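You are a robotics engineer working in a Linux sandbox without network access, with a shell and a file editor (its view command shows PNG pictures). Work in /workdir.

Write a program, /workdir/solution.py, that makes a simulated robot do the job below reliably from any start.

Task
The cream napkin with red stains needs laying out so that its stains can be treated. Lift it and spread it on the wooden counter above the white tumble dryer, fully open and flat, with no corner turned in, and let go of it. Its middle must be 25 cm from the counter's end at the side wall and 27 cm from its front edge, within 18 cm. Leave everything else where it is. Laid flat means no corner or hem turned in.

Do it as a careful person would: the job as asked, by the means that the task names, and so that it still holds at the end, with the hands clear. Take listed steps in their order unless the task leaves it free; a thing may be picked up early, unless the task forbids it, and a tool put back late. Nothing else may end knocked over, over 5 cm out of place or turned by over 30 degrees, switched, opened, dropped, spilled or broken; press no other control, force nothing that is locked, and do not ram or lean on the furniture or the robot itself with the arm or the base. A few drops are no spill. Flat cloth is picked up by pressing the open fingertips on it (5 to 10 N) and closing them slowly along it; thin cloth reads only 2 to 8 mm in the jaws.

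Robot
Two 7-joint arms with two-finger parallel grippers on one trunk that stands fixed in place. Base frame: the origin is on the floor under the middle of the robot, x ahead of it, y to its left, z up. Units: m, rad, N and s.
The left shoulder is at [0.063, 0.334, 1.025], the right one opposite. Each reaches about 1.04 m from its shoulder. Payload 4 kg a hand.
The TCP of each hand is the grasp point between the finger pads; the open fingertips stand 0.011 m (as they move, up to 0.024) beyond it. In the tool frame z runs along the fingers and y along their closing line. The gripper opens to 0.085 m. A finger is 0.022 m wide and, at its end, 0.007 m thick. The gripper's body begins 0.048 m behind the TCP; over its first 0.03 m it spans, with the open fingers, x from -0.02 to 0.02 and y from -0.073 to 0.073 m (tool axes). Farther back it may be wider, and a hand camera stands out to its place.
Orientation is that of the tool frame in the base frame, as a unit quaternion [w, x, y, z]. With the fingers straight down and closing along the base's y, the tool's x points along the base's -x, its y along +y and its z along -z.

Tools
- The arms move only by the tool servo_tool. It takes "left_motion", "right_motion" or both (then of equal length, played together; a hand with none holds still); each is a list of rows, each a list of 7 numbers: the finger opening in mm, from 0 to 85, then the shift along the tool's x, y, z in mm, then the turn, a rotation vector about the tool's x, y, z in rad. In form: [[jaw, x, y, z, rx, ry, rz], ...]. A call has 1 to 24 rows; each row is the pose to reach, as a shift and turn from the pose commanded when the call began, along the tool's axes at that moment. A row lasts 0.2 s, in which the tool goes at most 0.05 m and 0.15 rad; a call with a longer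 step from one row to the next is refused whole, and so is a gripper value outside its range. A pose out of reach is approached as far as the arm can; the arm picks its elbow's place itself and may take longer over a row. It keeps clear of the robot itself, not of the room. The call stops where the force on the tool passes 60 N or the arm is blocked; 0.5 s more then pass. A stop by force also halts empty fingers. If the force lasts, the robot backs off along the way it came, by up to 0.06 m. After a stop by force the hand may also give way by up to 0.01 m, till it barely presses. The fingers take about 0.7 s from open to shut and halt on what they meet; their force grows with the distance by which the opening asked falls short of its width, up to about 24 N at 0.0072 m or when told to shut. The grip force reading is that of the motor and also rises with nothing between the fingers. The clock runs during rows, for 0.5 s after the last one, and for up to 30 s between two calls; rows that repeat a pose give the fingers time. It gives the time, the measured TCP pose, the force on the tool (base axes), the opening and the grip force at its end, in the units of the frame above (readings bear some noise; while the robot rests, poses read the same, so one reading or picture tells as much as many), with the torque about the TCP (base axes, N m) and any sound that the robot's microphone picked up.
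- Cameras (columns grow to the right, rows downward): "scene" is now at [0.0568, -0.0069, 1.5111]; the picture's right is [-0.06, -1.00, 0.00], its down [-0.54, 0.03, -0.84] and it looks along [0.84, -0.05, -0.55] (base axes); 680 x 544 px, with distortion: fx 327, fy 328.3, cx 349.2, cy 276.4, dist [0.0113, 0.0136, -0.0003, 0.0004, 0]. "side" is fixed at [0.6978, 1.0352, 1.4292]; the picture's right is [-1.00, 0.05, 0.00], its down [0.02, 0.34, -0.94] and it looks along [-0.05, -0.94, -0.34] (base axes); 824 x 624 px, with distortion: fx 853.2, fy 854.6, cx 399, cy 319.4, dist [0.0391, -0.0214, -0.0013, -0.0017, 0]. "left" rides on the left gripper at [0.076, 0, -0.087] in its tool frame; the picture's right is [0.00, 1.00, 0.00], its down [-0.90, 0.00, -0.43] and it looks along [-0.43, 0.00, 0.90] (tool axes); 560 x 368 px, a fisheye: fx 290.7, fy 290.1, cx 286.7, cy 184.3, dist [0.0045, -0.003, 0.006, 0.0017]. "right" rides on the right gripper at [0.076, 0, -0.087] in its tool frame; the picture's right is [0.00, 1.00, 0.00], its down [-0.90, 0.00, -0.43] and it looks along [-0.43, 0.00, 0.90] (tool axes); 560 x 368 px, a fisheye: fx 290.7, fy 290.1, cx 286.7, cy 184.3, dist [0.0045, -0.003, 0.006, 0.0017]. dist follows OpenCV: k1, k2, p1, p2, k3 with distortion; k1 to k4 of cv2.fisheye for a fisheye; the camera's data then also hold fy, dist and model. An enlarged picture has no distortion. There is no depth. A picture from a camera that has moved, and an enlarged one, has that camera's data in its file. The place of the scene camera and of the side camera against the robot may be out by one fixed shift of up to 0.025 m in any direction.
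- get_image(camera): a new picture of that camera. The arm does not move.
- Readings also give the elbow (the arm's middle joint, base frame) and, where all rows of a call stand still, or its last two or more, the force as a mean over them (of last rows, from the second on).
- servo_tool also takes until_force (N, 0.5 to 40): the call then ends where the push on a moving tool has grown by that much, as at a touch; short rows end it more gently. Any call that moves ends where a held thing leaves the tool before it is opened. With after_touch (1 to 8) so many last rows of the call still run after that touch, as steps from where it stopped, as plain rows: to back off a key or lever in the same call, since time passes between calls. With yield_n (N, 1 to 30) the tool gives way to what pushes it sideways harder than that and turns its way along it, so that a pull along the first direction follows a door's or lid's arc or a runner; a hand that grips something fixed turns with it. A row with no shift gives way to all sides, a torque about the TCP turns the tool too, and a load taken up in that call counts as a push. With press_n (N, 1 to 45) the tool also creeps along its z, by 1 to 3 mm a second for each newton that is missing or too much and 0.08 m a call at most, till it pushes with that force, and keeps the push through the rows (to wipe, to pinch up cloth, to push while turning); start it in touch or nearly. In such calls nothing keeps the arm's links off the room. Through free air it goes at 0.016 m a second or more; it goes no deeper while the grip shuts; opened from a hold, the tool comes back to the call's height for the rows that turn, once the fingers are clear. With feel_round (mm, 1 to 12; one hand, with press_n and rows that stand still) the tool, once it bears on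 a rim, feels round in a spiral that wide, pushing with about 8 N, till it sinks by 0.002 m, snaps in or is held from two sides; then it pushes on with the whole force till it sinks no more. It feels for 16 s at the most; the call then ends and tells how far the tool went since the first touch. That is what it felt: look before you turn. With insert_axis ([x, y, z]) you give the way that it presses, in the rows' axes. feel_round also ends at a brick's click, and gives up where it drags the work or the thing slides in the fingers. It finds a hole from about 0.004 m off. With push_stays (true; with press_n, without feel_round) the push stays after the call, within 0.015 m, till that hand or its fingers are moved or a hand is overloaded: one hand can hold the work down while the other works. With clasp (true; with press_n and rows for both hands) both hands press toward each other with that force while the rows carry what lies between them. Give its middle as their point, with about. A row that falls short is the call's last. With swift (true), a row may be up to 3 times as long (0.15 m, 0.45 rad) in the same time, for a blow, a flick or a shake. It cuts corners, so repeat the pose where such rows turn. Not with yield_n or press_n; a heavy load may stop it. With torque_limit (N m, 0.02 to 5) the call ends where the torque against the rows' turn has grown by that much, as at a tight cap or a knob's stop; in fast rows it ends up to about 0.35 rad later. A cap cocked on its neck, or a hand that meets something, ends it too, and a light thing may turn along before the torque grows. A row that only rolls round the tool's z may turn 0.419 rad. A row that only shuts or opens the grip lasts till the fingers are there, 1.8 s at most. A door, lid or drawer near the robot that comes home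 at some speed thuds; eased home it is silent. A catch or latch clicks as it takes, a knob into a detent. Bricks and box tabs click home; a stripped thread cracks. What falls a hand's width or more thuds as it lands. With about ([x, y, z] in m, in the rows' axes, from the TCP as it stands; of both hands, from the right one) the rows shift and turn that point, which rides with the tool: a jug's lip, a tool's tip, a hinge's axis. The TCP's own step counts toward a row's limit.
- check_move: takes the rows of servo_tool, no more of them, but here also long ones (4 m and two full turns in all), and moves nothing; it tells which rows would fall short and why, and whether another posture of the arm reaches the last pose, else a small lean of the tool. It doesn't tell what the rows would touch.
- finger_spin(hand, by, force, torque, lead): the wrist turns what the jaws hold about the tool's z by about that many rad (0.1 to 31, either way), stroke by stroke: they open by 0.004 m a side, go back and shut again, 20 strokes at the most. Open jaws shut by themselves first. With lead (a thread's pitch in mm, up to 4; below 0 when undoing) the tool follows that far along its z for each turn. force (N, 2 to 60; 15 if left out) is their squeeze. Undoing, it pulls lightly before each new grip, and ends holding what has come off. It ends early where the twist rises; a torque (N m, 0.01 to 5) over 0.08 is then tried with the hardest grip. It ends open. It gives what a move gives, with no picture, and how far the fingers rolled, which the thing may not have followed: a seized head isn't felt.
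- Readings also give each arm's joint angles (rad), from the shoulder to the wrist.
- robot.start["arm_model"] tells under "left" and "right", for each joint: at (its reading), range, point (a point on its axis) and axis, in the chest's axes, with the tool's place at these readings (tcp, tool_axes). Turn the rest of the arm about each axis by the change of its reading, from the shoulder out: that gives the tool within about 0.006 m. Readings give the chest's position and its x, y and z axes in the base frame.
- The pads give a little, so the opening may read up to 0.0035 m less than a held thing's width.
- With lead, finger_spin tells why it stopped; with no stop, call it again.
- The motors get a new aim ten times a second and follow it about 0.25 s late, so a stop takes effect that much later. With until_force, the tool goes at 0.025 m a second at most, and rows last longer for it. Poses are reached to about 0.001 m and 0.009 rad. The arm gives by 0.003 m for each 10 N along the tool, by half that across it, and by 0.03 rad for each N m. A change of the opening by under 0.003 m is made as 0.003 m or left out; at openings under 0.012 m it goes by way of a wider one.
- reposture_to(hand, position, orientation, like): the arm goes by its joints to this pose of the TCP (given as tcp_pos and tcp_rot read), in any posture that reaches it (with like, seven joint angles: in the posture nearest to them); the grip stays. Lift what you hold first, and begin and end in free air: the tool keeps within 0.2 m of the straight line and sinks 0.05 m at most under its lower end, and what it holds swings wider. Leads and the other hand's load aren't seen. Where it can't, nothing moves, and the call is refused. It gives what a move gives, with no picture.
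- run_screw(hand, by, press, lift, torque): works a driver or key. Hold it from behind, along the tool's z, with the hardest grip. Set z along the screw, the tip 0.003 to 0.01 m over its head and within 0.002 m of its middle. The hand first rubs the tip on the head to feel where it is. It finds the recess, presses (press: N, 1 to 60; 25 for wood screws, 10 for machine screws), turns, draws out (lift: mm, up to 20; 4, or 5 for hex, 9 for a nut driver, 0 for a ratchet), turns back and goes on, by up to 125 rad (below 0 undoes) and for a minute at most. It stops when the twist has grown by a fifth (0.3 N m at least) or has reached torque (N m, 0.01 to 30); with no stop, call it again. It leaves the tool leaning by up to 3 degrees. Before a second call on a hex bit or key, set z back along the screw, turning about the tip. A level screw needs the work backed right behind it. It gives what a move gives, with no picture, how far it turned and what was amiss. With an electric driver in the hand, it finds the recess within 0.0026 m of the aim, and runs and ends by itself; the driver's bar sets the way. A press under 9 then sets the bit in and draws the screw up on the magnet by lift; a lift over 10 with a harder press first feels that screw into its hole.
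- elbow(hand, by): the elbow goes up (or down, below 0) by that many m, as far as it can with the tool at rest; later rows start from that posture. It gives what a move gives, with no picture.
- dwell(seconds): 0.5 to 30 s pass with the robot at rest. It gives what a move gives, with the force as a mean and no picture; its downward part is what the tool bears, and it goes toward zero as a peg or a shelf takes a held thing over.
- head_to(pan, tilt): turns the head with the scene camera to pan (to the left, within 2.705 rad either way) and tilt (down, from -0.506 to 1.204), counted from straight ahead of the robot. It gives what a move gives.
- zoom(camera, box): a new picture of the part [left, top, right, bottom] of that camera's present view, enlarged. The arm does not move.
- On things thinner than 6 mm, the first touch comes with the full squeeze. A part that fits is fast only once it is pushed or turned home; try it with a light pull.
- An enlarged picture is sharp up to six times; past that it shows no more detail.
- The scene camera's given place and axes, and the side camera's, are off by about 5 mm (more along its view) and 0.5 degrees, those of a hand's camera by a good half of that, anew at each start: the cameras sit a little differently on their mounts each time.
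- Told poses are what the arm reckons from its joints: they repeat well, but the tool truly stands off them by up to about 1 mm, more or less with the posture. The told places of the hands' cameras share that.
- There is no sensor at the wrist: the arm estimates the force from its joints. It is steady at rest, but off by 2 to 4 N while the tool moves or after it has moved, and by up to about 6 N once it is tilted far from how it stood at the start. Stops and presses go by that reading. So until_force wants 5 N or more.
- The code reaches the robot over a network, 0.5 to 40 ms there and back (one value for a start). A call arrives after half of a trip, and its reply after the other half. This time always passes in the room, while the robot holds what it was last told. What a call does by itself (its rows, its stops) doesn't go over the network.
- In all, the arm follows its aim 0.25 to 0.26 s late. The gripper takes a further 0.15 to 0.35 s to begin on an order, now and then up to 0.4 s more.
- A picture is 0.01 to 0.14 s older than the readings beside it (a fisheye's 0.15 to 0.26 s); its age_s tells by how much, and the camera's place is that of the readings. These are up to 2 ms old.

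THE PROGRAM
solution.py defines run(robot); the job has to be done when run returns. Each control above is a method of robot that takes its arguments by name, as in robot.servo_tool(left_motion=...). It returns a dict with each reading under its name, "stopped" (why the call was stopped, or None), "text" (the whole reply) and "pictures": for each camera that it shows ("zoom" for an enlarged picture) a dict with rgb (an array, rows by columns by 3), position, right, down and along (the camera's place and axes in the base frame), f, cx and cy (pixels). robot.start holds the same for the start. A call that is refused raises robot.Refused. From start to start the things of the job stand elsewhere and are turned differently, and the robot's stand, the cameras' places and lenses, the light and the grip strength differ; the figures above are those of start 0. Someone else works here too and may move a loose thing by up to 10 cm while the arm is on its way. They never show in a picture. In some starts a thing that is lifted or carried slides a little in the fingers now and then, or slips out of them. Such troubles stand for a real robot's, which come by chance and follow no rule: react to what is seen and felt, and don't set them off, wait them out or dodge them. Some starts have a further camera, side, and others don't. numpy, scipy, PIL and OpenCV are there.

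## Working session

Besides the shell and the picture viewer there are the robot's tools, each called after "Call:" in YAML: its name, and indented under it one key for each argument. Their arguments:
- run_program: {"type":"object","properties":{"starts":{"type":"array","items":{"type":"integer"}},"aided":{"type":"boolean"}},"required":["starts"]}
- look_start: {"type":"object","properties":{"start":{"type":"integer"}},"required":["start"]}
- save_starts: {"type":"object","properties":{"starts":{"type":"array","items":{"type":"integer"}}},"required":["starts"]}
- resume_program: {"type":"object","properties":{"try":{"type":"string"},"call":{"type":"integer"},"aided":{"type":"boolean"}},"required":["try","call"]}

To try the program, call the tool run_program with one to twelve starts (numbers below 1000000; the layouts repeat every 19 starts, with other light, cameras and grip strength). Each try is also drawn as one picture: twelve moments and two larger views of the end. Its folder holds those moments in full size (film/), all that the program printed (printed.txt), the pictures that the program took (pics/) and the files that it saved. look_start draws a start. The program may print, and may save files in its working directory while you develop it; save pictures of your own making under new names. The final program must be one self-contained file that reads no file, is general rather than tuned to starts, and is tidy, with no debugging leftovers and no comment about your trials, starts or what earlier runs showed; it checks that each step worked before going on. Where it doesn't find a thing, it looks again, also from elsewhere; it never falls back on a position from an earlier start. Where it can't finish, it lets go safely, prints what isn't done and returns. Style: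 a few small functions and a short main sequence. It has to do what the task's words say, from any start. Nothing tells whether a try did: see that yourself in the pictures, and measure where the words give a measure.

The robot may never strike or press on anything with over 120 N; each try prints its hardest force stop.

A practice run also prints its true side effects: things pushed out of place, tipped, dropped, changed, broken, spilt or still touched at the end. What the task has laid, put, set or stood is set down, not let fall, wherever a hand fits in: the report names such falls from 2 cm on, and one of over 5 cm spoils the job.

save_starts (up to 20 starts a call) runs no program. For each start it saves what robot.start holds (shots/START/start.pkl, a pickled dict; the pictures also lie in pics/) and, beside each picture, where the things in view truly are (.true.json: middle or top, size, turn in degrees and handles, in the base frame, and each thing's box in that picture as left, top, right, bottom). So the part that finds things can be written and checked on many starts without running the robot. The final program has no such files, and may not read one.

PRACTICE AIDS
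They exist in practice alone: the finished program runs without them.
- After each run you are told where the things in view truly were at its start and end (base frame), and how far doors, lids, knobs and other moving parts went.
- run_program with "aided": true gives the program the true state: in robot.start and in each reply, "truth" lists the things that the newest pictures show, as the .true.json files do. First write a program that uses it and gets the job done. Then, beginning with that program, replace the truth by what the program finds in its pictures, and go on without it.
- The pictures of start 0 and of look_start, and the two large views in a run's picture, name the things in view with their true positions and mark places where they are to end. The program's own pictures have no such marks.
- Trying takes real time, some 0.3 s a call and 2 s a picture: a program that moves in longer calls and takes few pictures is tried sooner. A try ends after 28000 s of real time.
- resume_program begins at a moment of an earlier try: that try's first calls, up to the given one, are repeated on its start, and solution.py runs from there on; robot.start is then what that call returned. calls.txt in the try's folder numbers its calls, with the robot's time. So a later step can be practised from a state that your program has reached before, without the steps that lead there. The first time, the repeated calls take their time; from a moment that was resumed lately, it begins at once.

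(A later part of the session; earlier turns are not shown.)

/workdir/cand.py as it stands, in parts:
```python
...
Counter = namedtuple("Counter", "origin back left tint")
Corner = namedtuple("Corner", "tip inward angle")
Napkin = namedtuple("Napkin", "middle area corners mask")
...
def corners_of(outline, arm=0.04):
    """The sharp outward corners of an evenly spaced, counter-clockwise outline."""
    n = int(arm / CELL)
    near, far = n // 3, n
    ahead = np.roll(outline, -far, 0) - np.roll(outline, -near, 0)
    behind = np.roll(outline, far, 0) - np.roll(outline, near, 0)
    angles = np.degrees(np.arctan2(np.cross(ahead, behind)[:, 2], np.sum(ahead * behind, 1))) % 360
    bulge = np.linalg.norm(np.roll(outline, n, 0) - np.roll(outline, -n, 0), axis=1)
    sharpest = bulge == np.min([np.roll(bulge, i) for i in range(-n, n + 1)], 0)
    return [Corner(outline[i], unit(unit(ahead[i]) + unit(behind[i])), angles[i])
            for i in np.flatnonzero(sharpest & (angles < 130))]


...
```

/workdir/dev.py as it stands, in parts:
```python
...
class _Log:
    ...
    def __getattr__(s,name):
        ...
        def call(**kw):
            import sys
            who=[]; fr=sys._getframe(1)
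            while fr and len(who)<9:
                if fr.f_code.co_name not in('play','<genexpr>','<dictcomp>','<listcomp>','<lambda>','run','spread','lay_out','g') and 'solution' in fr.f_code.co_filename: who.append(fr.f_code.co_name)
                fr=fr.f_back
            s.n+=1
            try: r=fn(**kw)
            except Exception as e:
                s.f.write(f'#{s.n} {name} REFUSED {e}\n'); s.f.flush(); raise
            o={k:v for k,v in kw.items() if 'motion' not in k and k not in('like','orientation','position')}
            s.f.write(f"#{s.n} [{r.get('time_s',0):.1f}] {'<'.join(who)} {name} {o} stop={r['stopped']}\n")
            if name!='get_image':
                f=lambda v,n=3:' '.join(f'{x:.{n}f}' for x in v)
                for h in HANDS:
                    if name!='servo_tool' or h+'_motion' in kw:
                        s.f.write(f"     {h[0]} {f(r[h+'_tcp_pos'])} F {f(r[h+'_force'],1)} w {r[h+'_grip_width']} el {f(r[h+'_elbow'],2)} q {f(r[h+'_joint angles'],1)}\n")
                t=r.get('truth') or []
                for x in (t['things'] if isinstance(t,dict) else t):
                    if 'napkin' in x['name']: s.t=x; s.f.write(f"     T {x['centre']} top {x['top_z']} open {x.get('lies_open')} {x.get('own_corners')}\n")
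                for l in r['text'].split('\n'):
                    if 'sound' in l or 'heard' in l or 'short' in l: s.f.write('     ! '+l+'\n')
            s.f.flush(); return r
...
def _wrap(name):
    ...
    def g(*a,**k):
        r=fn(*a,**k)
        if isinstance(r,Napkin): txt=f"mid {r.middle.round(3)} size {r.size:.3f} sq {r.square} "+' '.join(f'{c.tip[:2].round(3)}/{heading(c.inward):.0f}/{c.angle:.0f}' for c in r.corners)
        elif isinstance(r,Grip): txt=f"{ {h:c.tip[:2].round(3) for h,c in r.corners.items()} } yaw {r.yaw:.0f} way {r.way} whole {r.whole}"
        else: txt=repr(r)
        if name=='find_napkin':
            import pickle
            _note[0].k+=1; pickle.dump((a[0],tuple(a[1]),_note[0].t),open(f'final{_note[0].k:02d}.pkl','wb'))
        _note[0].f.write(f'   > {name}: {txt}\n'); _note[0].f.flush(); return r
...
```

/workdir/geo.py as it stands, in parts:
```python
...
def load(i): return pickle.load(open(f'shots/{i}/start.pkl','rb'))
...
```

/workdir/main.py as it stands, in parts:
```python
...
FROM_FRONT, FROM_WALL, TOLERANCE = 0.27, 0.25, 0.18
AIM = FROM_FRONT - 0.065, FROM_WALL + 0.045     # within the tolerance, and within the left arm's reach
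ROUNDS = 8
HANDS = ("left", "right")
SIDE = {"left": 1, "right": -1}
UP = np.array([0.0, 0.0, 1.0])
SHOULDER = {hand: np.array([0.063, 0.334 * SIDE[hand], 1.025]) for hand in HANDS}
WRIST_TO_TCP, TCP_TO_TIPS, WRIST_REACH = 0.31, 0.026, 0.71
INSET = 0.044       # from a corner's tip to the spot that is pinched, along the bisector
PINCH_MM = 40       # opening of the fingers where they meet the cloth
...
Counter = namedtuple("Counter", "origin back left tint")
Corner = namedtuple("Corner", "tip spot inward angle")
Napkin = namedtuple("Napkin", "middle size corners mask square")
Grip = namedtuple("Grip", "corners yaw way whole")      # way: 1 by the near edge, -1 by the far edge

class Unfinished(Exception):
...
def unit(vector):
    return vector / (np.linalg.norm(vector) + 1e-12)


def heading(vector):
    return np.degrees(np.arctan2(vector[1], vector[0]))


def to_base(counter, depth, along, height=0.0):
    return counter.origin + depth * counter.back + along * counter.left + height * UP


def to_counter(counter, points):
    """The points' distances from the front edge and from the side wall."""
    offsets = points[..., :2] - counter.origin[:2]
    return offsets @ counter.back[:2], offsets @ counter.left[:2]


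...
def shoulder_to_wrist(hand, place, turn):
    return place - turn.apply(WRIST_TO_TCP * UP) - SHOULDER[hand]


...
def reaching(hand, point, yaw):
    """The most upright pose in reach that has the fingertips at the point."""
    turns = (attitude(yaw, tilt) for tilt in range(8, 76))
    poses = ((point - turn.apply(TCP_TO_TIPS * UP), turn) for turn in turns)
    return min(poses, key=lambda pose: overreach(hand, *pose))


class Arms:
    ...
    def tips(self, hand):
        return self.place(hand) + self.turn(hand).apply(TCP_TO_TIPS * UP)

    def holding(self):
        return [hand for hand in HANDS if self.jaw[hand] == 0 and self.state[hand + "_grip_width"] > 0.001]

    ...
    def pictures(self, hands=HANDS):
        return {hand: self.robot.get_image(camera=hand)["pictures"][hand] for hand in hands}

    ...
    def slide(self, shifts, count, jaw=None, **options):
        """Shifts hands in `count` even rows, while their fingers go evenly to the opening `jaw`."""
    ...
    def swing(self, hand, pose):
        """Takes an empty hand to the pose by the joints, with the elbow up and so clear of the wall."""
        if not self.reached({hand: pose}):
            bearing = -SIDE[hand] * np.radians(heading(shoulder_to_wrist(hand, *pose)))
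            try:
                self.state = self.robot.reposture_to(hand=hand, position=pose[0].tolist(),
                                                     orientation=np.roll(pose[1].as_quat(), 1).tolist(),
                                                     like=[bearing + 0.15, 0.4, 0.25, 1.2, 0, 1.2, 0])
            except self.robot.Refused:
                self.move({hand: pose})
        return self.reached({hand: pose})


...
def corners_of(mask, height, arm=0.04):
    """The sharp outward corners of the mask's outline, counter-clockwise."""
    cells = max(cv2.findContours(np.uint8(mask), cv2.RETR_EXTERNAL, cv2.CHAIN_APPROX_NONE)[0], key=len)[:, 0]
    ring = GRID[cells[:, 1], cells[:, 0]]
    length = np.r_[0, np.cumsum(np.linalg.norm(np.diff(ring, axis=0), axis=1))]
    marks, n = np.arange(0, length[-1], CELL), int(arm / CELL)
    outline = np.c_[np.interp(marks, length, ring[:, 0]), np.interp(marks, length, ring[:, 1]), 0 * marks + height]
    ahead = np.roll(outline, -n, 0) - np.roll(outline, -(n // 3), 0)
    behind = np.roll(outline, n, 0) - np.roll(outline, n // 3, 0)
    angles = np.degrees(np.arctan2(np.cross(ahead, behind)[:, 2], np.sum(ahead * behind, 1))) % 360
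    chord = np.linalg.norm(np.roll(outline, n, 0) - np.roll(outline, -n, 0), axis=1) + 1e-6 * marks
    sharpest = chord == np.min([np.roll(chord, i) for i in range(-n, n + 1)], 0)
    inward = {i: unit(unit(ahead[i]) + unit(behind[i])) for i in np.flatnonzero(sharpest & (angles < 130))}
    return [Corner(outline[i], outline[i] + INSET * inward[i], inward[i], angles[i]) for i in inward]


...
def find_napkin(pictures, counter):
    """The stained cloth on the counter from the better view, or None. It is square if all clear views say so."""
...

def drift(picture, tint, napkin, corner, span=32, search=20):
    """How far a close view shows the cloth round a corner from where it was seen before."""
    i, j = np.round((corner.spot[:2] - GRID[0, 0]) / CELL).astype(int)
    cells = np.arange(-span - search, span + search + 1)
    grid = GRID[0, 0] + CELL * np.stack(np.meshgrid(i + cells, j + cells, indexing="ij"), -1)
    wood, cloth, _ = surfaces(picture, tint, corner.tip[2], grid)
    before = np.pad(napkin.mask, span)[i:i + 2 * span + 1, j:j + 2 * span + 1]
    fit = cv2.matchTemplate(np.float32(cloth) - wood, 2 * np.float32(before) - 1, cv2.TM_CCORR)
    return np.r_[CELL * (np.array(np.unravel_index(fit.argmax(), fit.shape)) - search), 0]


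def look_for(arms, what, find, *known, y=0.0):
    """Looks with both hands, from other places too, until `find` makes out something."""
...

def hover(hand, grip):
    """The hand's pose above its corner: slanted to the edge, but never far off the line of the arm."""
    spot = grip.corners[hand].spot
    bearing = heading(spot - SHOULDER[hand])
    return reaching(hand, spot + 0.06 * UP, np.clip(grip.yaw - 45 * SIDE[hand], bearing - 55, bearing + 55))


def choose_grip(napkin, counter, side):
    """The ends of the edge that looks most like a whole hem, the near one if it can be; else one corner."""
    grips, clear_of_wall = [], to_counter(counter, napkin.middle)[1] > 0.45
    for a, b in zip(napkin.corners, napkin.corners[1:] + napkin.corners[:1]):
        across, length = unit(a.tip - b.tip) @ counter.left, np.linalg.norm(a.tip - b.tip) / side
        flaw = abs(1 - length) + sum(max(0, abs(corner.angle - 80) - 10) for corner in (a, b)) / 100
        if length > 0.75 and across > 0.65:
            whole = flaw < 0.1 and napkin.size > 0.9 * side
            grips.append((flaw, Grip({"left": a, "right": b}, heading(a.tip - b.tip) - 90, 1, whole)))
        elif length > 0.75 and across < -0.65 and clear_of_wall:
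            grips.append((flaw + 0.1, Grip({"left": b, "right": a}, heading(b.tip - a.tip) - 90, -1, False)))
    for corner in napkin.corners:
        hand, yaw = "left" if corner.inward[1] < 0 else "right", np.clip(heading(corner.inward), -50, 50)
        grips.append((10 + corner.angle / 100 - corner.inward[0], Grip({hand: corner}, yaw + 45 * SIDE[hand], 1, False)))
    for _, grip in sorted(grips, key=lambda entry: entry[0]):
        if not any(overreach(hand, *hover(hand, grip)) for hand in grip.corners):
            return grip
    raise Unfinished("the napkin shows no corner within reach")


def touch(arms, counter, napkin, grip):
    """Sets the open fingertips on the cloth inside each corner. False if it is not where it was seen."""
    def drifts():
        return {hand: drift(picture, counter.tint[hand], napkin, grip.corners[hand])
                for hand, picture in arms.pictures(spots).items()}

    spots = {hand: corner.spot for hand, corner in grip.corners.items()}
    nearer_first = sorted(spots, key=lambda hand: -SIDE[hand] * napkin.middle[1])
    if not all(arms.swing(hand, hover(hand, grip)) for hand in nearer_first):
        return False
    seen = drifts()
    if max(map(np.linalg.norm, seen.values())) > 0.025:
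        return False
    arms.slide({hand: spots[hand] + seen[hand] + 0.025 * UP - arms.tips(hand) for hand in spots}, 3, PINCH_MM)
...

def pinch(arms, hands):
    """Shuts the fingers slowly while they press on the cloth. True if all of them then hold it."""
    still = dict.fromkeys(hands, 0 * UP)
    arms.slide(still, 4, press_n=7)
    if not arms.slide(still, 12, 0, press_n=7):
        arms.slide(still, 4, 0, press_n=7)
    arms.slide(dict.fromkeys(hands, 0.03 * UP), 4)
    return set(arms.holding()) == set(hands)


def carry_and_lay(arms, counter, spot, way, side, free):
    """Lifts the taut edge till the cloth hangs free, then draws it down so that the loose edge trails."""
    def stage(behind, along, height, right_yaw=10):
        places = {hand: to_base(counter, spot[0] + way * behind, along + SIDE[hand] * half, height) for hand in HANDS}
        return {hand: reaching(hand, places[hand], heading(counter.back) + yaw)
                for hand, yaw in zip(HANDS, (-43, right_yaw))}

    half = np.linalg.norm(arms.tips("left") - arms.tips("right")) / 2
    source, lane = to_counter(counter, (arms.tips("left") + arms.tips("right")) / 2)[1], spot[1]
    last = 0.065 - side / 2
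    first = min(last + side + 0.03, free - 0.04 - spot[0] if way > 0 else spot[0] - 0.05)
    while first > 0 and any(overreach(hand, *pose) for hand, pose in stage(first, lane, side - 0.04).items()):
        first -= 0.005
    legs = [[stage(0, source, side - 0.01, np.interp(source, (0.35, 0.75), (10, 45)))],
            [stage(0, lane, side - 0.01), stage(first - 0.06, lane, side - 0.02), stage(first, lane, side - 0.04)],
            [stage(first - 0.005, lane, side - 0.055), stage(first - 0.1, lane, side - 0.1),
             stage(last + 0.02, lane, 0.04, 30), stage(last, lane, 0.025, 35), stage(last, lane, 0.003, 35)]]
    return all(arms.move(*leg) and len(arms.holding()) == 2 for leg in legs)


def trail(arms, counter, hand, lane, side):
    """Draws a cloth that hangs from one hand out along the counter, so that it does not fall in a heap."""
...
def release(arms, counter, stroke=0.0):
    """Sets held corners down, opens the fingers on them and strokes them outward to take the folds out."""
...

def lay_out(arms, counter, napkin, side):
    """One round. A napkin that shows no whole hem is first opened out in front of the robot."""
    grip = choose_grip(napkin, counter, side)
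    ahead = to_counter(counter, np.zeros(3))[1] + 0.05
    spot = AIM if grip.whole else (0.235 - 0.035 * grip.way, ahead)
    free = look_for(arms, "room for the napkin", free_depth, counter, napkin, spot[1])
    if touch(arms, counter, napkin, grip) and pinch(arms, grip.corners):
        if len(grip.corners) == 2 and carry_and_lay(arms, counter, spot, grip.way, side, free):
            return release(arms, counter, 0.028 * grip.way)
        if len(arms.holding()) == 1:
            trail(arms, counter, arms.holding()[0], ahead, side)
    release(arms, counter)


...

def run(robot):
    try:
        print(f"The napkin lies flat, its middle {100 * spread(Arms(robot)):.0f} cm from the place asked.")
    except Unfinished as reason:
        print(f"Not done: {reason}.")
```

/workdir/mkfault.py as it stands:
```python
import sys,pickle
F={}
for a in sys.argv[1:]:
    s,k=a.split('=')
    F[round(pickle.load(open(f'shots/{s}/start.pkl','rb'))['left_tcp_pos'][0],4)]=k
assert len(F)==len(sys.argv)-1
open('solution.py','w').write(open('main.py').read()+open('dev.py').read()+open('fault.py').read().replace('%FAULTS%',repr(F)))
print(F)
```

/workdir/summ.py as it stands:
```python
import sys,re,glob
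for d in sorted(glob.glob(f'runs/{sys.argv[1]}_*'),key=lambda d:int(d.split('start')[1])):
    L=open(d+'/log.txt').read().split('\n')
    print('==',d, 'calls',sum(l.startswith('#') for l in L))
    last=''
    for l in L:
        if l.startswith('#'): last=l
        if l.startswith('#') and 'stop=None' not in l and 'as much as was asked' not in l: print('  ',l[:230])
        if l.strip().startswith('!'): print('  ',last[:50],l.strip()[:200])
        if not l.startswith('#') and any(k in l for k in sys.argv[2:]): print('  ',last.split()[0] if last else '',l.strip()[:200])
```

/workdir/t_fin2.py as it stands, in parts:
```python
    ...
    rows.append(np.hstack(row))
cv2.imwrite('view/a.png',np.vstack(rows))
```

Call:
run_program:
  starts: [11,6,2,5,8,9]
  aided: true

```text
start 11: the program ran to its end; ended at 572 s after 240 calls; force stops 0; side effects: none; picture: runs/017_start11/film.png
truly, at the start (base frame, m): stained napkin middle [0.701, 0.356, 0.91], its own corners [[0.82, 0.544, 0.911], [0.525, 0.477, 0.911], [0.586, 0.179, 0.911], [0.881, 0.246, 0.911]], 100% lying open; folding space top [0.803, -0.206, 0.91], turned -85.0 degrees; utility light switch middle [0.227, -0.497, 1.15], turned to 20.0 degrees (shut 0.0, open 20.0); tumble dryer program dial middle [0.541, -0.134, 0.776], turned to -0.0 degrees (shut 0.0, open 315.0)
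truly, at the end (base frame, m): stained napkin middle [0.816, 0.076, 0.914], its own corners [[0.906, 0.252, 0.913], [0.924, 0.026, 0.912], [0.653, -0.053, 0.916], [0.909, -0.021, 0.912]], 49% lying open; folding space top [0.803, -0.206, 0.91], turned -85.0 degrees
truly, parts that move: utility light switch turns from 0 (shut) to 20 (open) degrees: 20 at the start, 20 to 20 on the way, 20 at the end; tumble dryer program dial turns from 0 (shut) to 315 (open) degrees: -0 at the start, -0 to -0 on the way, -0 at the end; iron heat dial turns from 0 (shut) to 270 (open) degrees: 0 at the start, 0 to 0 on the way, 0 at the end; tumble dryer water tank slides from 0 (shut) to 200 (open) mm: 0 at the start, 0 to 0 on the way, 0 at the end; laundry cupboard right door turns from 0 (shut) to 100 (open) degrees: 0 at the start, 0 to 0 on the way, 0 at the end; tumble dryer power button slides from 0 (shut) to 2 (open) mm: -0 at the start, -0 to -0 on the way, -0 at the end; tumble dryer start button slides from 0 (shut) to 2 (open) mm: -0 at the start, -0 to -0 on the way, -0 at the end; iron socket switch turns from 0 (shut) to 20 (open) degrees: 20 at the start, 20 to 20 on the way, 20 at the end
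FAULT open_left_1
Not done: the napkin does not lie flat in its place; its middle is 27 cm from it.

start 6: the program ran to its end; ended at 89 s after 37 calls; force stops 0; side effects: none; picture: runs/017_start6/film.png
truly, at the start (base frame, m): stained napkin middle [0.727, 0.305, 0.91], its own corners [[0.865, 0.479, 0.911], [0.565, 0.443, 0.911], [0.594, 0.141, 0.911], [0.895, 0.176, 0.911]], 100% lying open; folding space top [0.77, -0.265, 0.91], turned -91.0 degrees; utility light switch middle [0.167, -0.494, 1.15], turned to 20.0 degrees (shut 0.0, open 20.0); tumble dryer program dial middle [0.517, -0.166, 0.776], turned to -0.0 degrees (shut 0.0, open 315.0)
truly, at the end (base frame, m): stained napkin middle [0.7, -0.213, 0.911], its own corners [[0.862, -0.061, 0.911], [0.562, -0.053, 0.911], [0.546, -0.35, 0.911], [0.847, -0.364, 0.911]], 100% lying open; folding space top [0.77, -0.265, 0.91], turned -91.0 degrees; utility light switch middle [0.167, -0.494, 1.15], turned to 20.0 degrees (shut 0.0, open 20.0)
truly, parts that move: utility light switch turns from 0 (shut) to 20 (open) degrees: 20 at the start, 20 to 20 on the way, 20 at the end; tumble dryer program dial turns from 0 (shut) to 315 (open) degrees: -0 at the start, -0 to -0 on the way, -0 at the end; iron heat dial turns from 0 (shut) to 270 (open) degrees: 0 at the start, 0 to 0 on the way, 0 at the end; tumble dryer water tank slides from 0 (shut) to 200 (open) mm: 0 at the start, 0 to 0 on the way, 0 at the end; laundry cupboard right door turns from 0 (shut) to 100 (open) degrees: 0 at the start, 0 to 0 on the way, 0 at the end
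FAULT open_left_3
The napkin lies flat, its middle 7 cm from the place asked.

start 2: the program ran to its end; ended at 534 s after 245 calls; force stops 0; side effects: none; picture: runs/017_start2/film.png
truly, at the start (base frame, m): stained napkin middle [0.749, 0.239, 0.91], its own corners [[0.885, 0.414, 0.911], [0.585, 0.376, 0.911], [0.617, 0.074, 0.911], [0.918, 0.112, 0.911]], 100% lying open; folding space top [0.797, -0.33, 0.91], turned -90.0 degrees; utility light switch middle [0.195, -0.565, 1.15], turned to 20.0 degrees (shut 0.0, open 20.0)
truly, at the end (base frame, m): stained napkin middle [0.667, 0.015, 0.913], its own corners [[0.853, 0.091, 0.913], [0.579, 0.204, 0.914], [0.659, -0.073, 0.911], [0.711, -0.082, 0.912]], 70% lying open; folding space top [0.797, -0.33, 0.91], turned -90.0 degrees
truly, parts that move: utility light switch turns from 0 (shut) to 20 (open) degrees: 20 at the start, 20 to 20 on the way, 20 at the end; iron heat dial turns from 0 (shut) to 270 (open) degrees: 0 at the start, 0 to 0 on the way, 0 at the end; tumble dryer water tank slides from 0 (shut) to 200 (open) mm: 0 at the start, 0 to 0 on the way, 0 at the end; tumble dryer program dial turns from 0 (shut) to 315 (open) degrees: -0 at the start, -0 to -0 on the way, -0 at the end; laundry cupboard right door turns from 0 (shut) to 100 (open) degrees: 0 at the start, 0 to 0 on the way, 0 at the end; tumble dryer power button slides from 0 (shut) to 2 (open) mm: -0 at the start, -0 to -0 on the way, -0 at the end; tumble dryer start button slides from 0 (shut) to 2 (open) mm: -0 at the start, -0 to -0 on the way, -0 at the end
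FAULT open_right_1
Not done: the napkin does not lie flat in its place; its middle is 36 cm from it.

start 5: the program ran to its end; ended at 200 s after 108 calls; force stops 0; side effects: none; picture: runs/017_start5/film.png
truly, at the start (base frame, m): stained napkin middle [0.758, 0.213, 0.91], its own corners [[0.911, 0.374, 0.911], [0.609, 0.366, 0.911], [0.61, 0.062, 0.911], [0.913, 0.07, 0.911]], 100% lying open; folding space top [0.747, -0.358, 0.91], turned -96.0 degrees; utility light switch middle [0.125, -0.53, 1.15], turned to 20.0 degrees (shut 0.0, open 20.0); tumble dryer water tank middle [0.606, -0.063, 0.768], slid to 0.0 (shut 0.0, open 0.2); tumble dryer program dial middle [0.505, -0.236, 0.776], turned to -0.0 degrees (shut 0.0, open 315.0)
truly, at the end (base frame, m): stained napkin middle [0.88, -0.284, 0.92], its own corners [[0.871, -0.121, 0.911], [0.825, -0.151, 0.91], [0.84, -0.431, 0.92], [0.893, -0.393, 0.911]], 31% lying open; folding space top [0.747, -0.358, 0.91], turned -96.0 degrees; utility light switch middle [0.125, -0.53, 1.15], turned to 20.0 degrees (shut 0.0, open 20.0)
truly, parts that move: utility light switch turns from 0 (shut) to 20 (open) degrees: 20 at the start, 20 to 20 on the way, 20 at the end; tumble dryer water tank slides from 0 (shut) to 200 (open) mm: 0 at the start, 0 to 0 on the way, 0 at the end; tumble dryer program dial turns from 0 (shut) to 315 (open) degrees: -0 at the start, -0 to -0 on the way, -0 at the end; iron heat dial turns from 0 (shut) to 270 (open) degrees: 0 at the start, 0 to 0 on the way, 0 at the end; laundry cupboard right door turns from 0 (shut) to 100 (open) degrees: 0 at the start, 0 to 0 on the way, 0 at the end; iron socket switch turns from 0 (shut)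 to 20 (open) degrees: 20 at the start, 20 to 20 on the way, 20 at the end; tumble dryer power button slides from 0 (shut) to 2 (open) mm: -0 at the start, -0 to -0 on the way, -0 at the end
FAULT open_both_2
Not done: the napkin does not lie flat in its place; its middle is 16 cm from it.

start 8: the program ran to its end; ended at 535 s after 232 calls; force stops 0; side effects: none; picture: runs/017_start8/film.png
truly, at the start (base frame, m): stained napkin middle [0.709, 0.308, 0.91], its own corners [[0.829, 0.495, 0.911], [0.533, 0.43, 0.911], [0.592, 0.132, 0.911], [0.888, 0.197, 0.911]], 100% lying open; folding space top [0.806, -0.255, 0.91], turned -85.0 degrees; utility light switch middle [0.228, -0.541, 1.15], turned to 20.0 degrees (shut 0.0, open 20.0); tumble dryer program dial middle [0.545, -0.181, 0.776], turned to -0.0 degrees (shut 0.0, open 315.0)
truly, at the end (base frame, m): stained napkin middle [0.659, 0.077, 0.916], its own corners [[0.578, 0.271, 0.912], [0.745, 0.147, 0.935], [0.555, -0.071, 0.911], [0.778, 0.064, 0.911]], 41% lying open; folding space top [0.806, -0.255, 0.91], turned -85.0 degrees
truly, parts that move: utility light switch turns from 0 (shut) to 20 (open) degrees: 20 at the start, 20 to 20 on the way, 20 at the end; tumble dryer program dial turns from 0 (shut) to 315 (open) degrees: -0 at the start, -0 to -0 on the way, -0 at the end; iron heat dial turns from 0 (shut) to 270 (open) degrees: 0 at the start, 0 to 0 on the way, 0 at the end; tumble dryer water tank slides from 0 (shut) to 200 (open) mm: 0 at the start, 0 to 0 on the way, 0 at the end; laundry cupboard right door turns from 0 (shut) to 100 (open) degrees: 0 at the start, 0 to 0 on the way, 0 at the end; iron socket switch turns from 0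 (shut) to 20 (open) degrees: 20 at the start, 20 to 20 on the way, 20 at the end; tumble dryer power button slides from 0 (shut) to 2 (open) mm: -0 at the start, -0 to -0 on the way, -0 at the end; tumble dryer start button slides from 0 (shut) to 2 (open) mm: -0 at the start, -0 to -0 on the way, -0 at the end
FAULT open_both_1
Not done: the napkin does not lie flat in its place; its middle is 33 cm from it.

start 9: the program ran to its end; ended at 83 s after 36 calls; force stops 0; side effects: none; picture: runs/017_start9/film.png
truly, at the start (base frame, m): stained napkin middle [0.716, 0.315, 0.91], its own corners [[0.847, 0.495, 0.911], [0.548, 0.446, 0.911], [0.59, 0.146, 0.911], [0.889, 0.194, 0.911]], 100% lying open; folding space top [0.783, -0.252, 0.91], turned -88.0 degrees; tumble dryer program dial middle [0.526, -0.165, 0.776], turned to -0.0 degrees (shut 0.0, open 315.0); tumble dryer water tank middle [0.603, 0.021, 0.768], slid to 0.0 (shut 0.0, open 0.2); tumble dryer power button middle [0.538, -0.319, 0.76], slid to -0.0 (shut 0.0, open 0.002)
truly, at the end (base frame, m): stained napkin middle [0.711, -0.196, 0.911], its own corners [[0.864, -0.036, 0.911], [0.564, -0.046, 0.912], [0.565, -0.343, 0.911], [0.864, -0.34, 0.911]], 100% lying open; folding space top [0.783, -0.252, 0.91], turned -88.0 degrees
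truly, parts that move: tumble dryer program dial turns from 0 (shut) to 315 (open) degrees: -0 at the start, -0 to -0 on the way, -0 at the end; tumble dryer water tank slides from 0 (shut) to 200 (open) mm: 0 at the start, 0 to 0 on the way, 0 at the end; tumble dryer power button slides from 0 (shut) to 2 (open) mm: -0 at the start, -0 to -0 on the way, -0 at the end; iron heat dial turns from 0 (shut) to 270 (open) degrees: 0 at the start, 0 to 0 on the way, 0 at the end; laundry cupboard right door turns from 0 (shut) to 100 (open) degrees: 0 at the start, 0 to 0 on the way, 0 at the end; tumble dryer start button slides from 0 (shut) to 2 (open) mm: -0 at the start, -0 to -0 on the way, -0 at the end
FAULT open_right_3
The napkin lies flat, its middle 8 cm from the place asked.
```

```bash
cd /workdir && cat > t_rounds.py <<'EOF'
import sys,glob,pickle,numpy as np,cv2
import main as M
rows=[]
for d in sys.argv[1:]:
    tiles=[];side=0.3
    for f in sorted(glob.glob(f'runs/{d}/final*.pkl'))[1:]:
        pics,c,t=pickle.load(open(f,'rb')); c=M.Counter(*c)
        n=M.find_napkin(pics,c)
        if n is None: continue
        h=min(pics,key=lambda h:np.linalg.norm((n.middle-pics[h]['position'])[:2])); p=pics[h]
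        S=0.0025;N=200
        g=np.stack(np.meshgrid(n.middle[0]+S*(N/2-np.arange(N)),n.middle[1]+S*(N/2-np.arange(N)),indexing='ij'),-1)
        rays=np.dstack([g,np.full(g.shape[:2],c.origin[2])])-p['position']
        x,y,z=(rays@np.asarray(p[a]) for a in('right','down','along'));r=np.hypot(x,y);a=np.arctan2(r,z);s=a*np.polyval([*p['dist'][::-1],1],a**2)/r
        im=cv2.remap(p['rgb'],(p['f']*x*s+p['cx']).astype('f'),(p['fy']*y*s+p['cy']).astype('f'),cv2.INTER_LINEAR)[...,::-1].copy()
        px=lambda q:(int(N/2-(q[1]-n.middle[1])/S),int(N/2-(q[0]-n.middle[0])/S))
        if t:
            for i,q in enumerate(t['own_corners']): cv2.putText(im,str(i),(px(q)[0]-4,px(q)[1]+4),0,0.45,(255,0,0),1)
        try:
            gr=M.choose_grip(n,c,side)
            for k in gr.corners.values(): cv2.circle(im,px(k.spot),5,(0,160,0) if gr.way>0 else (0,0,255),1)
        except M.Unfinished: pass
        tiles.append(im)
    tiles=(tiles+[np.zeros((200,200,3),'uint8')]*8)[:8]
    rows.append(np.hstack(tiles))
cv2.imwrite('view/a.png',np.vstack(rows))
EOF
python t_rounds.py 017_start11 017_start2 017_start8 017_start5 016_start7; for s in 11 2 8; do echo $s; grep -B4 '> pinch' runs/017_start$s/log.txt | grep -o ' w [0-9.]*\|pinch: .*' | tr '\n' ' '; echo; done; python summ.py 017 touch: drift choose| sed -n '/start5/,/start6/p' | cut -c1-200 | head -30
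```

```text
11
 w 0.0019  w 0.0019 pinch: True  w 0.0065  w 0.0029 pinch: True  w 0.0024  w 0.0019 pinch: True  w 0.0012  w 0.0029 pinch: True  w 0.0029  w 0.0024 pinch: True  w 0.0029  w 0.0024 pinch: True  w 0.0024  w 0.0024 pinch: True  w 0.0029  w 0.0029 pinch: True 
2
 w 0.0016  w 0.0016 pinch: True  w 0.002  w 0.0016 pinch: True  w 0.0016  w 0.002 pinch: True  w 0.0016  w 0.0023 pinch: True  w 0.0016  w 0.002 pinch: True  w 0.0016  w 0.002 pinch: True  w 0.0016  w 0.002 pinch: True  w 0.0016  w 0.002 pinch: True 
8
 w 0.0016  w 0.0016 pinch: True  w 0.0032  w 0.0032 pinch: True  w 0.0029  w 0.0024 pinch: True  w 0.0016  w 0.0016 pinch: True  w 0.0016  w 0.0019 pinch: True  w 0.0019  w 0.0019 pinch: True  w 0.0019  w 0.0019 pinch: True  w 0.0024  w 0.0019 pinch: True 
== runs/017_start5 calls 108
   #6 > choose_grip: {'left': array([0.605, 0.363]), 'right': array([0.608, 0.067])} yaw 1 way 1 whole True
   #12 > drift: array([0.002, 0.002, 0.   ])
   #12 > drift: array([ 0.004, -0.002,  0.   ])
   #17 > drift: array([0.002, 0.002, 0.   ])
   #17 > drift: array([ 0.006, -0.004,  0.   ])
   #17 > touch: True
   #31 > choose_grip: {'left': array([ 0.825, -0.157]), 'right': array([ 0.846, -0.426])} yaw 4 way 1 whole False
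   #36 [86.8] swing<touch reposture_to {'hand': 'right'} stop=stopped (right hand): the arm was blocked; the commanded pose is now the measured one
   #36 > touch: False
   #37 [88.0] slide<release servo_tool {} stop=stopped in row 3 (right hand): the arm was blocked (upper arm on something outside); the commanded pose is now the measured one
   #38 [88.9] slide<release servo_tool {} stop=stopped in row 2 (right hand): the arm was blocked (upper arm on something outside); the commanded pose is now the measured one
   #42 > choose_grip: {'left': array([ 0.829, -0.154]), 'right': array([ 0.845, -0.425])} yaw 3 way 1 whole False
   #47 [103.2] swing<touch reposture_to {'hand': 'right'} stop=stopped (right hand): the arm was blocked; the commanded pose is now the measured one
   #47 > touch: False
   #48 [104.3] slide<release servo_tool {} stop=stopped in row 3 (right hand): the arm was blocked (upper arm on something outside); the commanded pose is now the measured one
   #49 [105.2] slide<release servo_tool {} stop=stopped in row 3 (right hand): the arm was blocked (upper arm on something outside); the commanded pose is now the measured one
   #53 > choose_grip: {'left': array([ 0.826, -0.157]), 'right': array([ 0.846, -0.425])} yaw 4 way 1 whole False
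   #58 [120.6] swing<touch reposture_to {'hand': 'right'} stop=stopped (right hand): the arm was blocked (upper arm on something outside); the commanded pose is now the measured one
   #58 > touch: False
   #59 [121.7] slide<release servo_tool {} stop=stopped in row 3 (right hand): the arm was blocked (upper arm on something outside); the commanded pose is now the measured one
   #60 [122.6] slide<release servo_tool {} stop=stopped in row 3 (right hand): the arm was blocked (upper arm on something outside); the commanded pose is now the measured one
   #64 > choose_grip: {'left': array([ 0.828, -0.154]), 'right': array([ 0.846, -0.426])} yaw 4 way 1 whole False
   #69 [138.0] swing<touch reposture_to {'hand': 'right'} stop=stopped (right hand): the arm was blocked (upper arm on something outside); the commanded pose is now the measured one
   #69 > touch: False
   #70 [139.1] slide<release servo_tool {} stop=stopped in row 3 (right hand): the arm was blocked (upper arm on something outside); the commanded pose is now the measured one
   #71 [140.1] slide<release servo_tool {} stop=stopped in row 3 (right hand): the arm was blocked (upper arm on something outside); the commanded pose is now the measured one
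   #75 > choose_grip: {'left': array([ 0.829, -0.154]), 'right': array([ 0.843, -0.423])} yaw 3 way 1 whole False
   #80 [155.5] swing<touch reposture_to {'hand': 'right'} stop=stopped (right hand): the arm was blocked; the commanded pose is now the measured one
   #80 > touch: False
```

View /workdir/view/a.png

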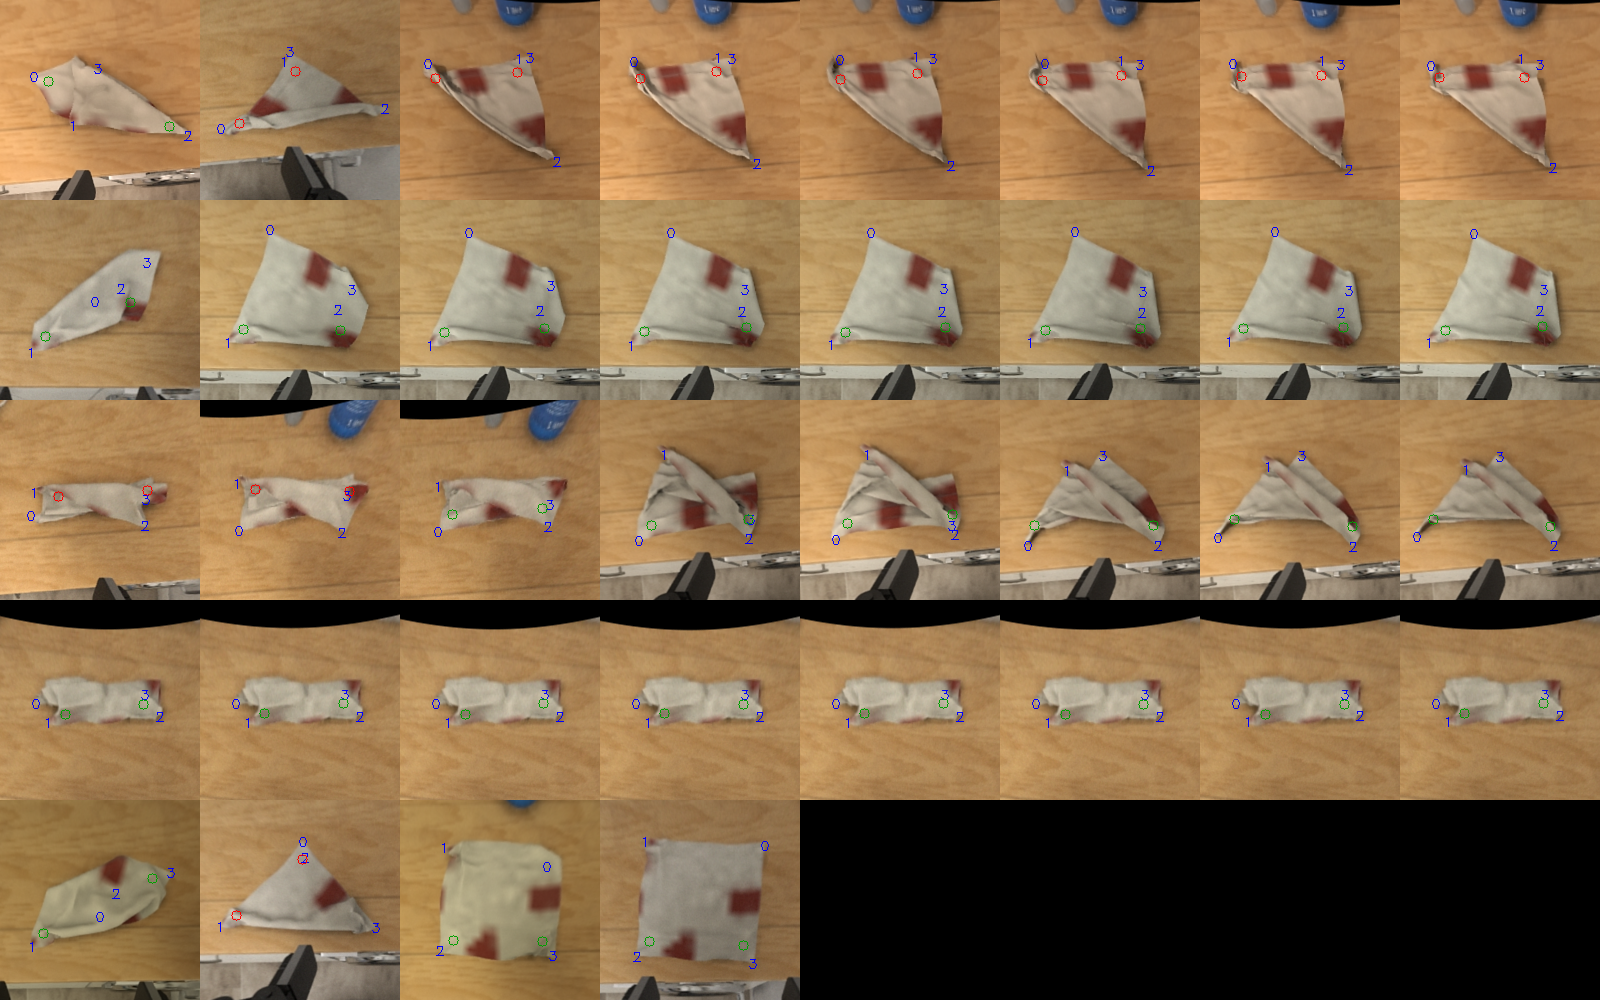

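```bash
cd /workdir && cp main.py main_v2.py && python - <<'EOF'
s=open('main.py').read()
a=s.index('def hover(hand, grip):'); b=s.index('def pinch(arms, hands):')
s=s[:a]+'''def hover(hand, grip):
    """The hand's pose above its spot: slanted to the edge, but less so the farther the arm is stretched."""
    arm = (grip.spots[hand] - SHOULDER[hand])[:2]
    limits = heading(arm) + np.array([-1, 1]) * np.interp(np.linalg.norm(arm), (0.62, 0.78), (55, 15))
    return reaching(hand, grip.spots[hand] + 0.06 * UP, np.clip(grip.yaw - 45 * SIDE[hand], *limits))


def has_room(hand, grip, counter):
    from_wall = to_counter(counter, SHOULDER[hand] + shoulder_to_wrist(hand, *hover(hand, grip)))[1]
    return from_wall > 0.11 and np.linalg.norm(grip.spots[hand] - SHOULDER[hand]) < PINCH_REACH


def choose_grip(napkin, counter, side, last_way):
    """The near hem if it is whole; else the most hem-like edge but the one just laid; else one corner."""
    grips = []
    for a, b in zip(napkin.corners, napkin.corners[1:] + napkin.corners[:1]):
        across, length = unit(a.tip - b.tip) @ counter.left, np.linalg.norm(a.tip - b.tip) / side
        flaw = abs(1 - length) + sum(max(0, abs(corner.angle - 80) - 10) for corner in (a, b)) / 100
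        way, whole = 1 if across > 0 else -1, across > 0.65 and flaw < 0.1 and napkin.size > 0.9 * side
        flaw += -1 if whole else np.interp(across, (-1, 0, 1), (0.1, 0.15, 0)) + (across * last_way > 0.9)
        if length > 0.6:
            spots = [corner.tip + (1 if whole else 0.7) * INSET * corner.inward for corner in (a, b)[::way]]
            grips.append((flaw, Grip(dict(zip(HANDS, spots)), heading(way * (a.tip - b.tip)) - 90, way, whole)))
        grips += [(10 + a.angle / 100 - a.inward[0] + SIDE[hand] * a.inward[1],
                   Grip({hand: a.tip + 0.7 * INSET * a.inward}, 0, 1, False)) for hand in HANDS]
    for _, grip in sorted(grips, key=lambda entry: entry[0]):
        if all(has_room(hand, grip, counter) for hand in grip.spots):
            return grip
    raise Unfinished("the napkin shows no corner within reach")


def touch(arms, counter, napkin, grip):
    """Sets the open fingertips on the cloth inside each corner. False if it is not where it was seen."""
    def drifts():
        return {hand: drift(picture, counter.tint[hand], napkin, grip.spots[hand])
                for hand, picture in arms.pictures(hands).items()}

    hands = sorted(grip.spots, key=lambda hand: -SIDE[hand] * napkin.middle[1])
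    if not all(arms.swing(hand, hover(hand, grip)) for hand in hands):
        return False
    seen = drifts()
    if max(map(np.linalg.norm, seen.values())) > 0.025:
        return False
    arms.slide({hand: grip.spots[hand] + seen[hand] + 0.025 * UP - arms.tips(hand) for hand in hands}, 3, PINCH_MM)
    if any(arms.slide({hand: -0.075 * UP}, 22, until_force=5) for hand in hands):
        return False
    if grip.whole:
        counter.origin[2] = min(arms.tips(hand)[2] for hand in hands)
    return (abs(counter.origin[2] - napkin.middle[2]) < 0.012
            and all(np.linalg.norm(now - seen[hand]) < 0.018 for hand, now in drifts().items()))


'''+s[b:]
s=s.replace('''def carry_and_lay(''','''def pull_taut(arms, side):
    """Parts the hands till the edge between them has a hem's length or pulls back."""
    edge = arms.tips("left") - arms.tips("right")
    slack = side - INSET - np.linalg.norm(edge)
    if slack > 0.035:
        arms.slide({hand: SIDE[hand] * slack / 2 * unit(edge) for hand in HANDS}, 16, until_force=6)
    return len(arms.holding()) == 2


def carry_and_lay(''')
s=s.replace('Corner = namedtuple("Corner", "tip spot inward angle")','Corner = namedtuple("Corner", "tip inward angle")')
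s=s.replace('Grip = namedtuple("Grip", "corners yaw way whole")      #','Grip = namedtuple("Grip", "spots yaw way whole")        #')
s=s.replace('''    inward = {i: unit(unit(ahead[i]) + unit(behind[i])) for i in np.flatnonzero(sharpest & (angles < 130))}
    return [Corner(outline[i], outline[i] + INSET * inward[i], inward[i], angles[i]) for i in inward]
''','''    return [Corner(outline[i], unit(unit(ahead[i]) + unit(behind[i])), angles[i])
            for i in np.flatnonzero(sharpest & (angles < 130))]
''')
s=s.replace('def drift(picture, tint, napkin, corner, span','def drift(picture, tint, napkin, spot, span').replace('the cloth round a corner from','the cloth round a spot from').replace('corner.spot[:2]','spot[:2]').replace('corner.tip[2], grid','spot[2], grid')
s=s.replace('WRIST_TO_TCP, TCP_TO_TIPS, WRIST_REACH = 0.31, 0.026, 0.71','WRIST_TO_TCP, TCP_TO_TIPS, WRIST_REACH, PINCH_REACH = 0.31, 0.026, 0.71, 0.93')
s=s.replace('''    source, lane = to_counter(counter, (arms.tips("left") + arms.tips("right")) / 2)[1], spot[1]
''','''    source, lane = max(to_counter(counter, arms.between())[1], half + 0.17), spot[1]
''')
s=s.replace('''    def holding(self):''','''    def between(self):
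        return (self.tips("left") + self.tips("right")) / 2

    def holding(self):''')
a=s.index('def lay_out('); b=s.index('def run(robot)')
s=s[:a]+'''def lay_out(arms, counter, napkin, grip, side):
    """True once both hands have laid it: in its place by a whole hem, else in front of the robot to open it."""
    ahead = to_counter(counter, np.zeros(3))[1] + 0.05
    spot = AIM if grip.whole else (0.235 - 0.035 * grip.way, ahead)
    free = look_for(arms, "room for the napkin", free_depth, counter, napkin, spot[1])
    if touch(arms, counter, napkin, grip) and pinch(arms, grip.spots):
        if len(grip.spots) == 2 and pull_taut(arms, side) and carry_and_lay(arms, counter, spot, grip.way, side, free):
            release(arms, counter, 0.028 * grip.way)
            return True
        if len(arms.holding()) == 1:
            trail(arms, counter, arms.holding()[0], ahead, side)
    release(arms, counter)
    return False


def spread(arms):
    counter = look_for(arms, "the counter", find_counter)
    napkin = look_for(arms, "the napkin", find_napkin, counter)
    side, last_way = napkin.size, 0
    for _ in range(ROUNDS):
        grip = choose_grip(napkin, counter, side, last_way)
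        last_way = grip.way if lay_out(arms, counter, napkin, grip, side) else 0
        napkin = look_for(arms, "the napkin", find_napkin, counter, y=arms.between()[1])
        side = max(side, napkin.size)
        miss = np.linalg.norm(napkin.middle - to_base(counter, FROM_FRONT, FROM_WALL))
        if napkin.square and napkin.size > 0.9 * side and miss < TOLERANCE - 0.03:
            return miss
    raise Unfinished(f"the napkin does not lie flat in its place; its middle is {100 * miss:.0f} cm from it")


'''+s[b:]
open('main.py','w').write(s)
t=open('t_rounds.py').read()
t=t.replace("tiles=[];side=0.3","tiles=[];side=0.3;lw=0").replace("gr=M.choose_grip(n,c,side)","gr=M.choose_grip(n,c,side,lw);lw=gr.way").replace("gr.corners.values()","gr.spots.values()").replace("px(k.spot)","px(k)")
open('t_rounds.py','w').write(t)
EOF
python t_rounds.py 017_start11 017_start2 017_start8
python mkfault.py 11=open_left_1 6=open_left_2 2=open_right_1 5=open_both_2 8=open_both_1 9=open_right_2 && python -c "import solution"
```

```text
{0.3414: 'open_left_1', 0.367: 'open_left_2', 0.3693: 'open_right_1', 0.5396: 'open_both_2', 0.3592: 'open_both_1', 0.431: 'open_right_2'}
```

View /workdir/view/a.png

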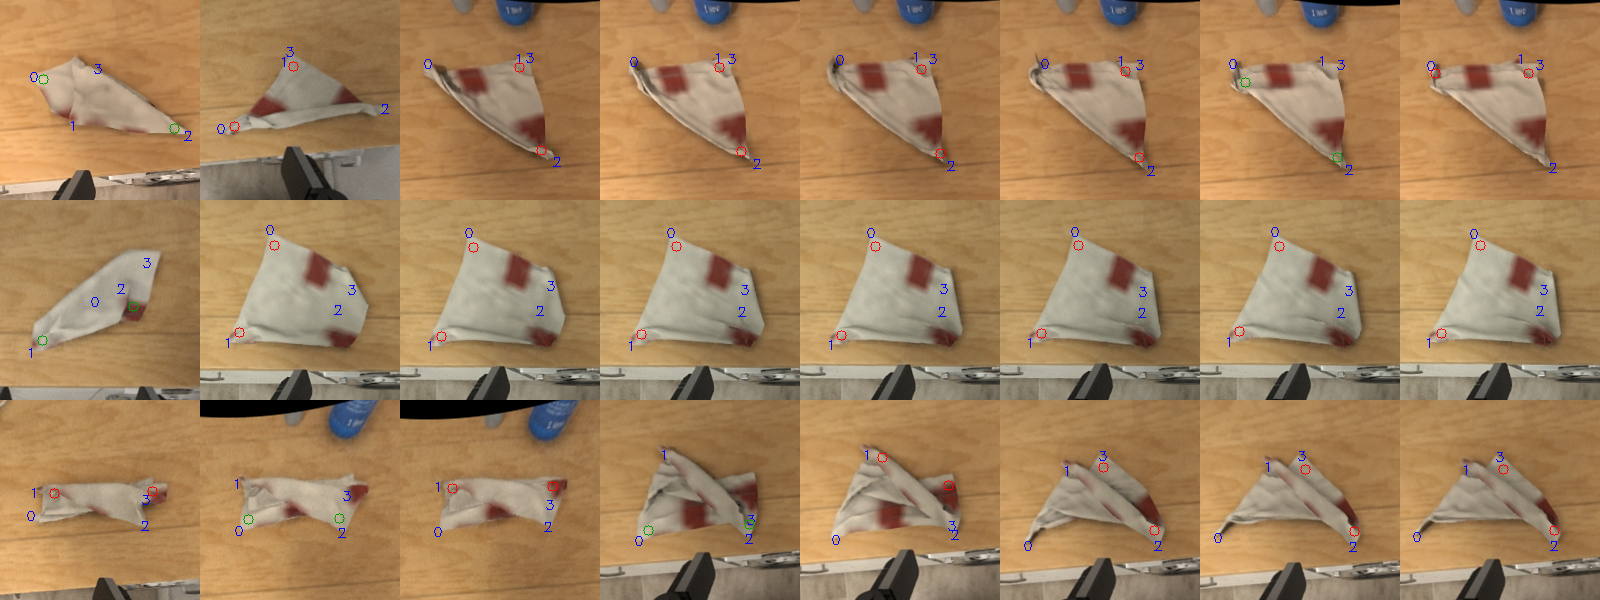

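```bash
cd /workdir && sed -i 's/{h:c.tip\[:2\].round(3) for h,c in r.corners.items()}/{h:c[:2].round(3) for h,c in r.spots.items()}/' dev.py && python mkfault.py 11=open_left_1 6=open_left_2 2=open_right_1 5=open_both_2 8=open_both_1 9=open_right_2 && python -c "import solution" && grep -c 'r.spots' solution.py
```

```text
{0.3414: 'open_left_1', 0.367: 'open_left_2', 0.3693: 'open_right_1', 0.5396: 'open_both_2', 0.3592: 'open_both_1', 0.431: 'open_right_2'}
1
```

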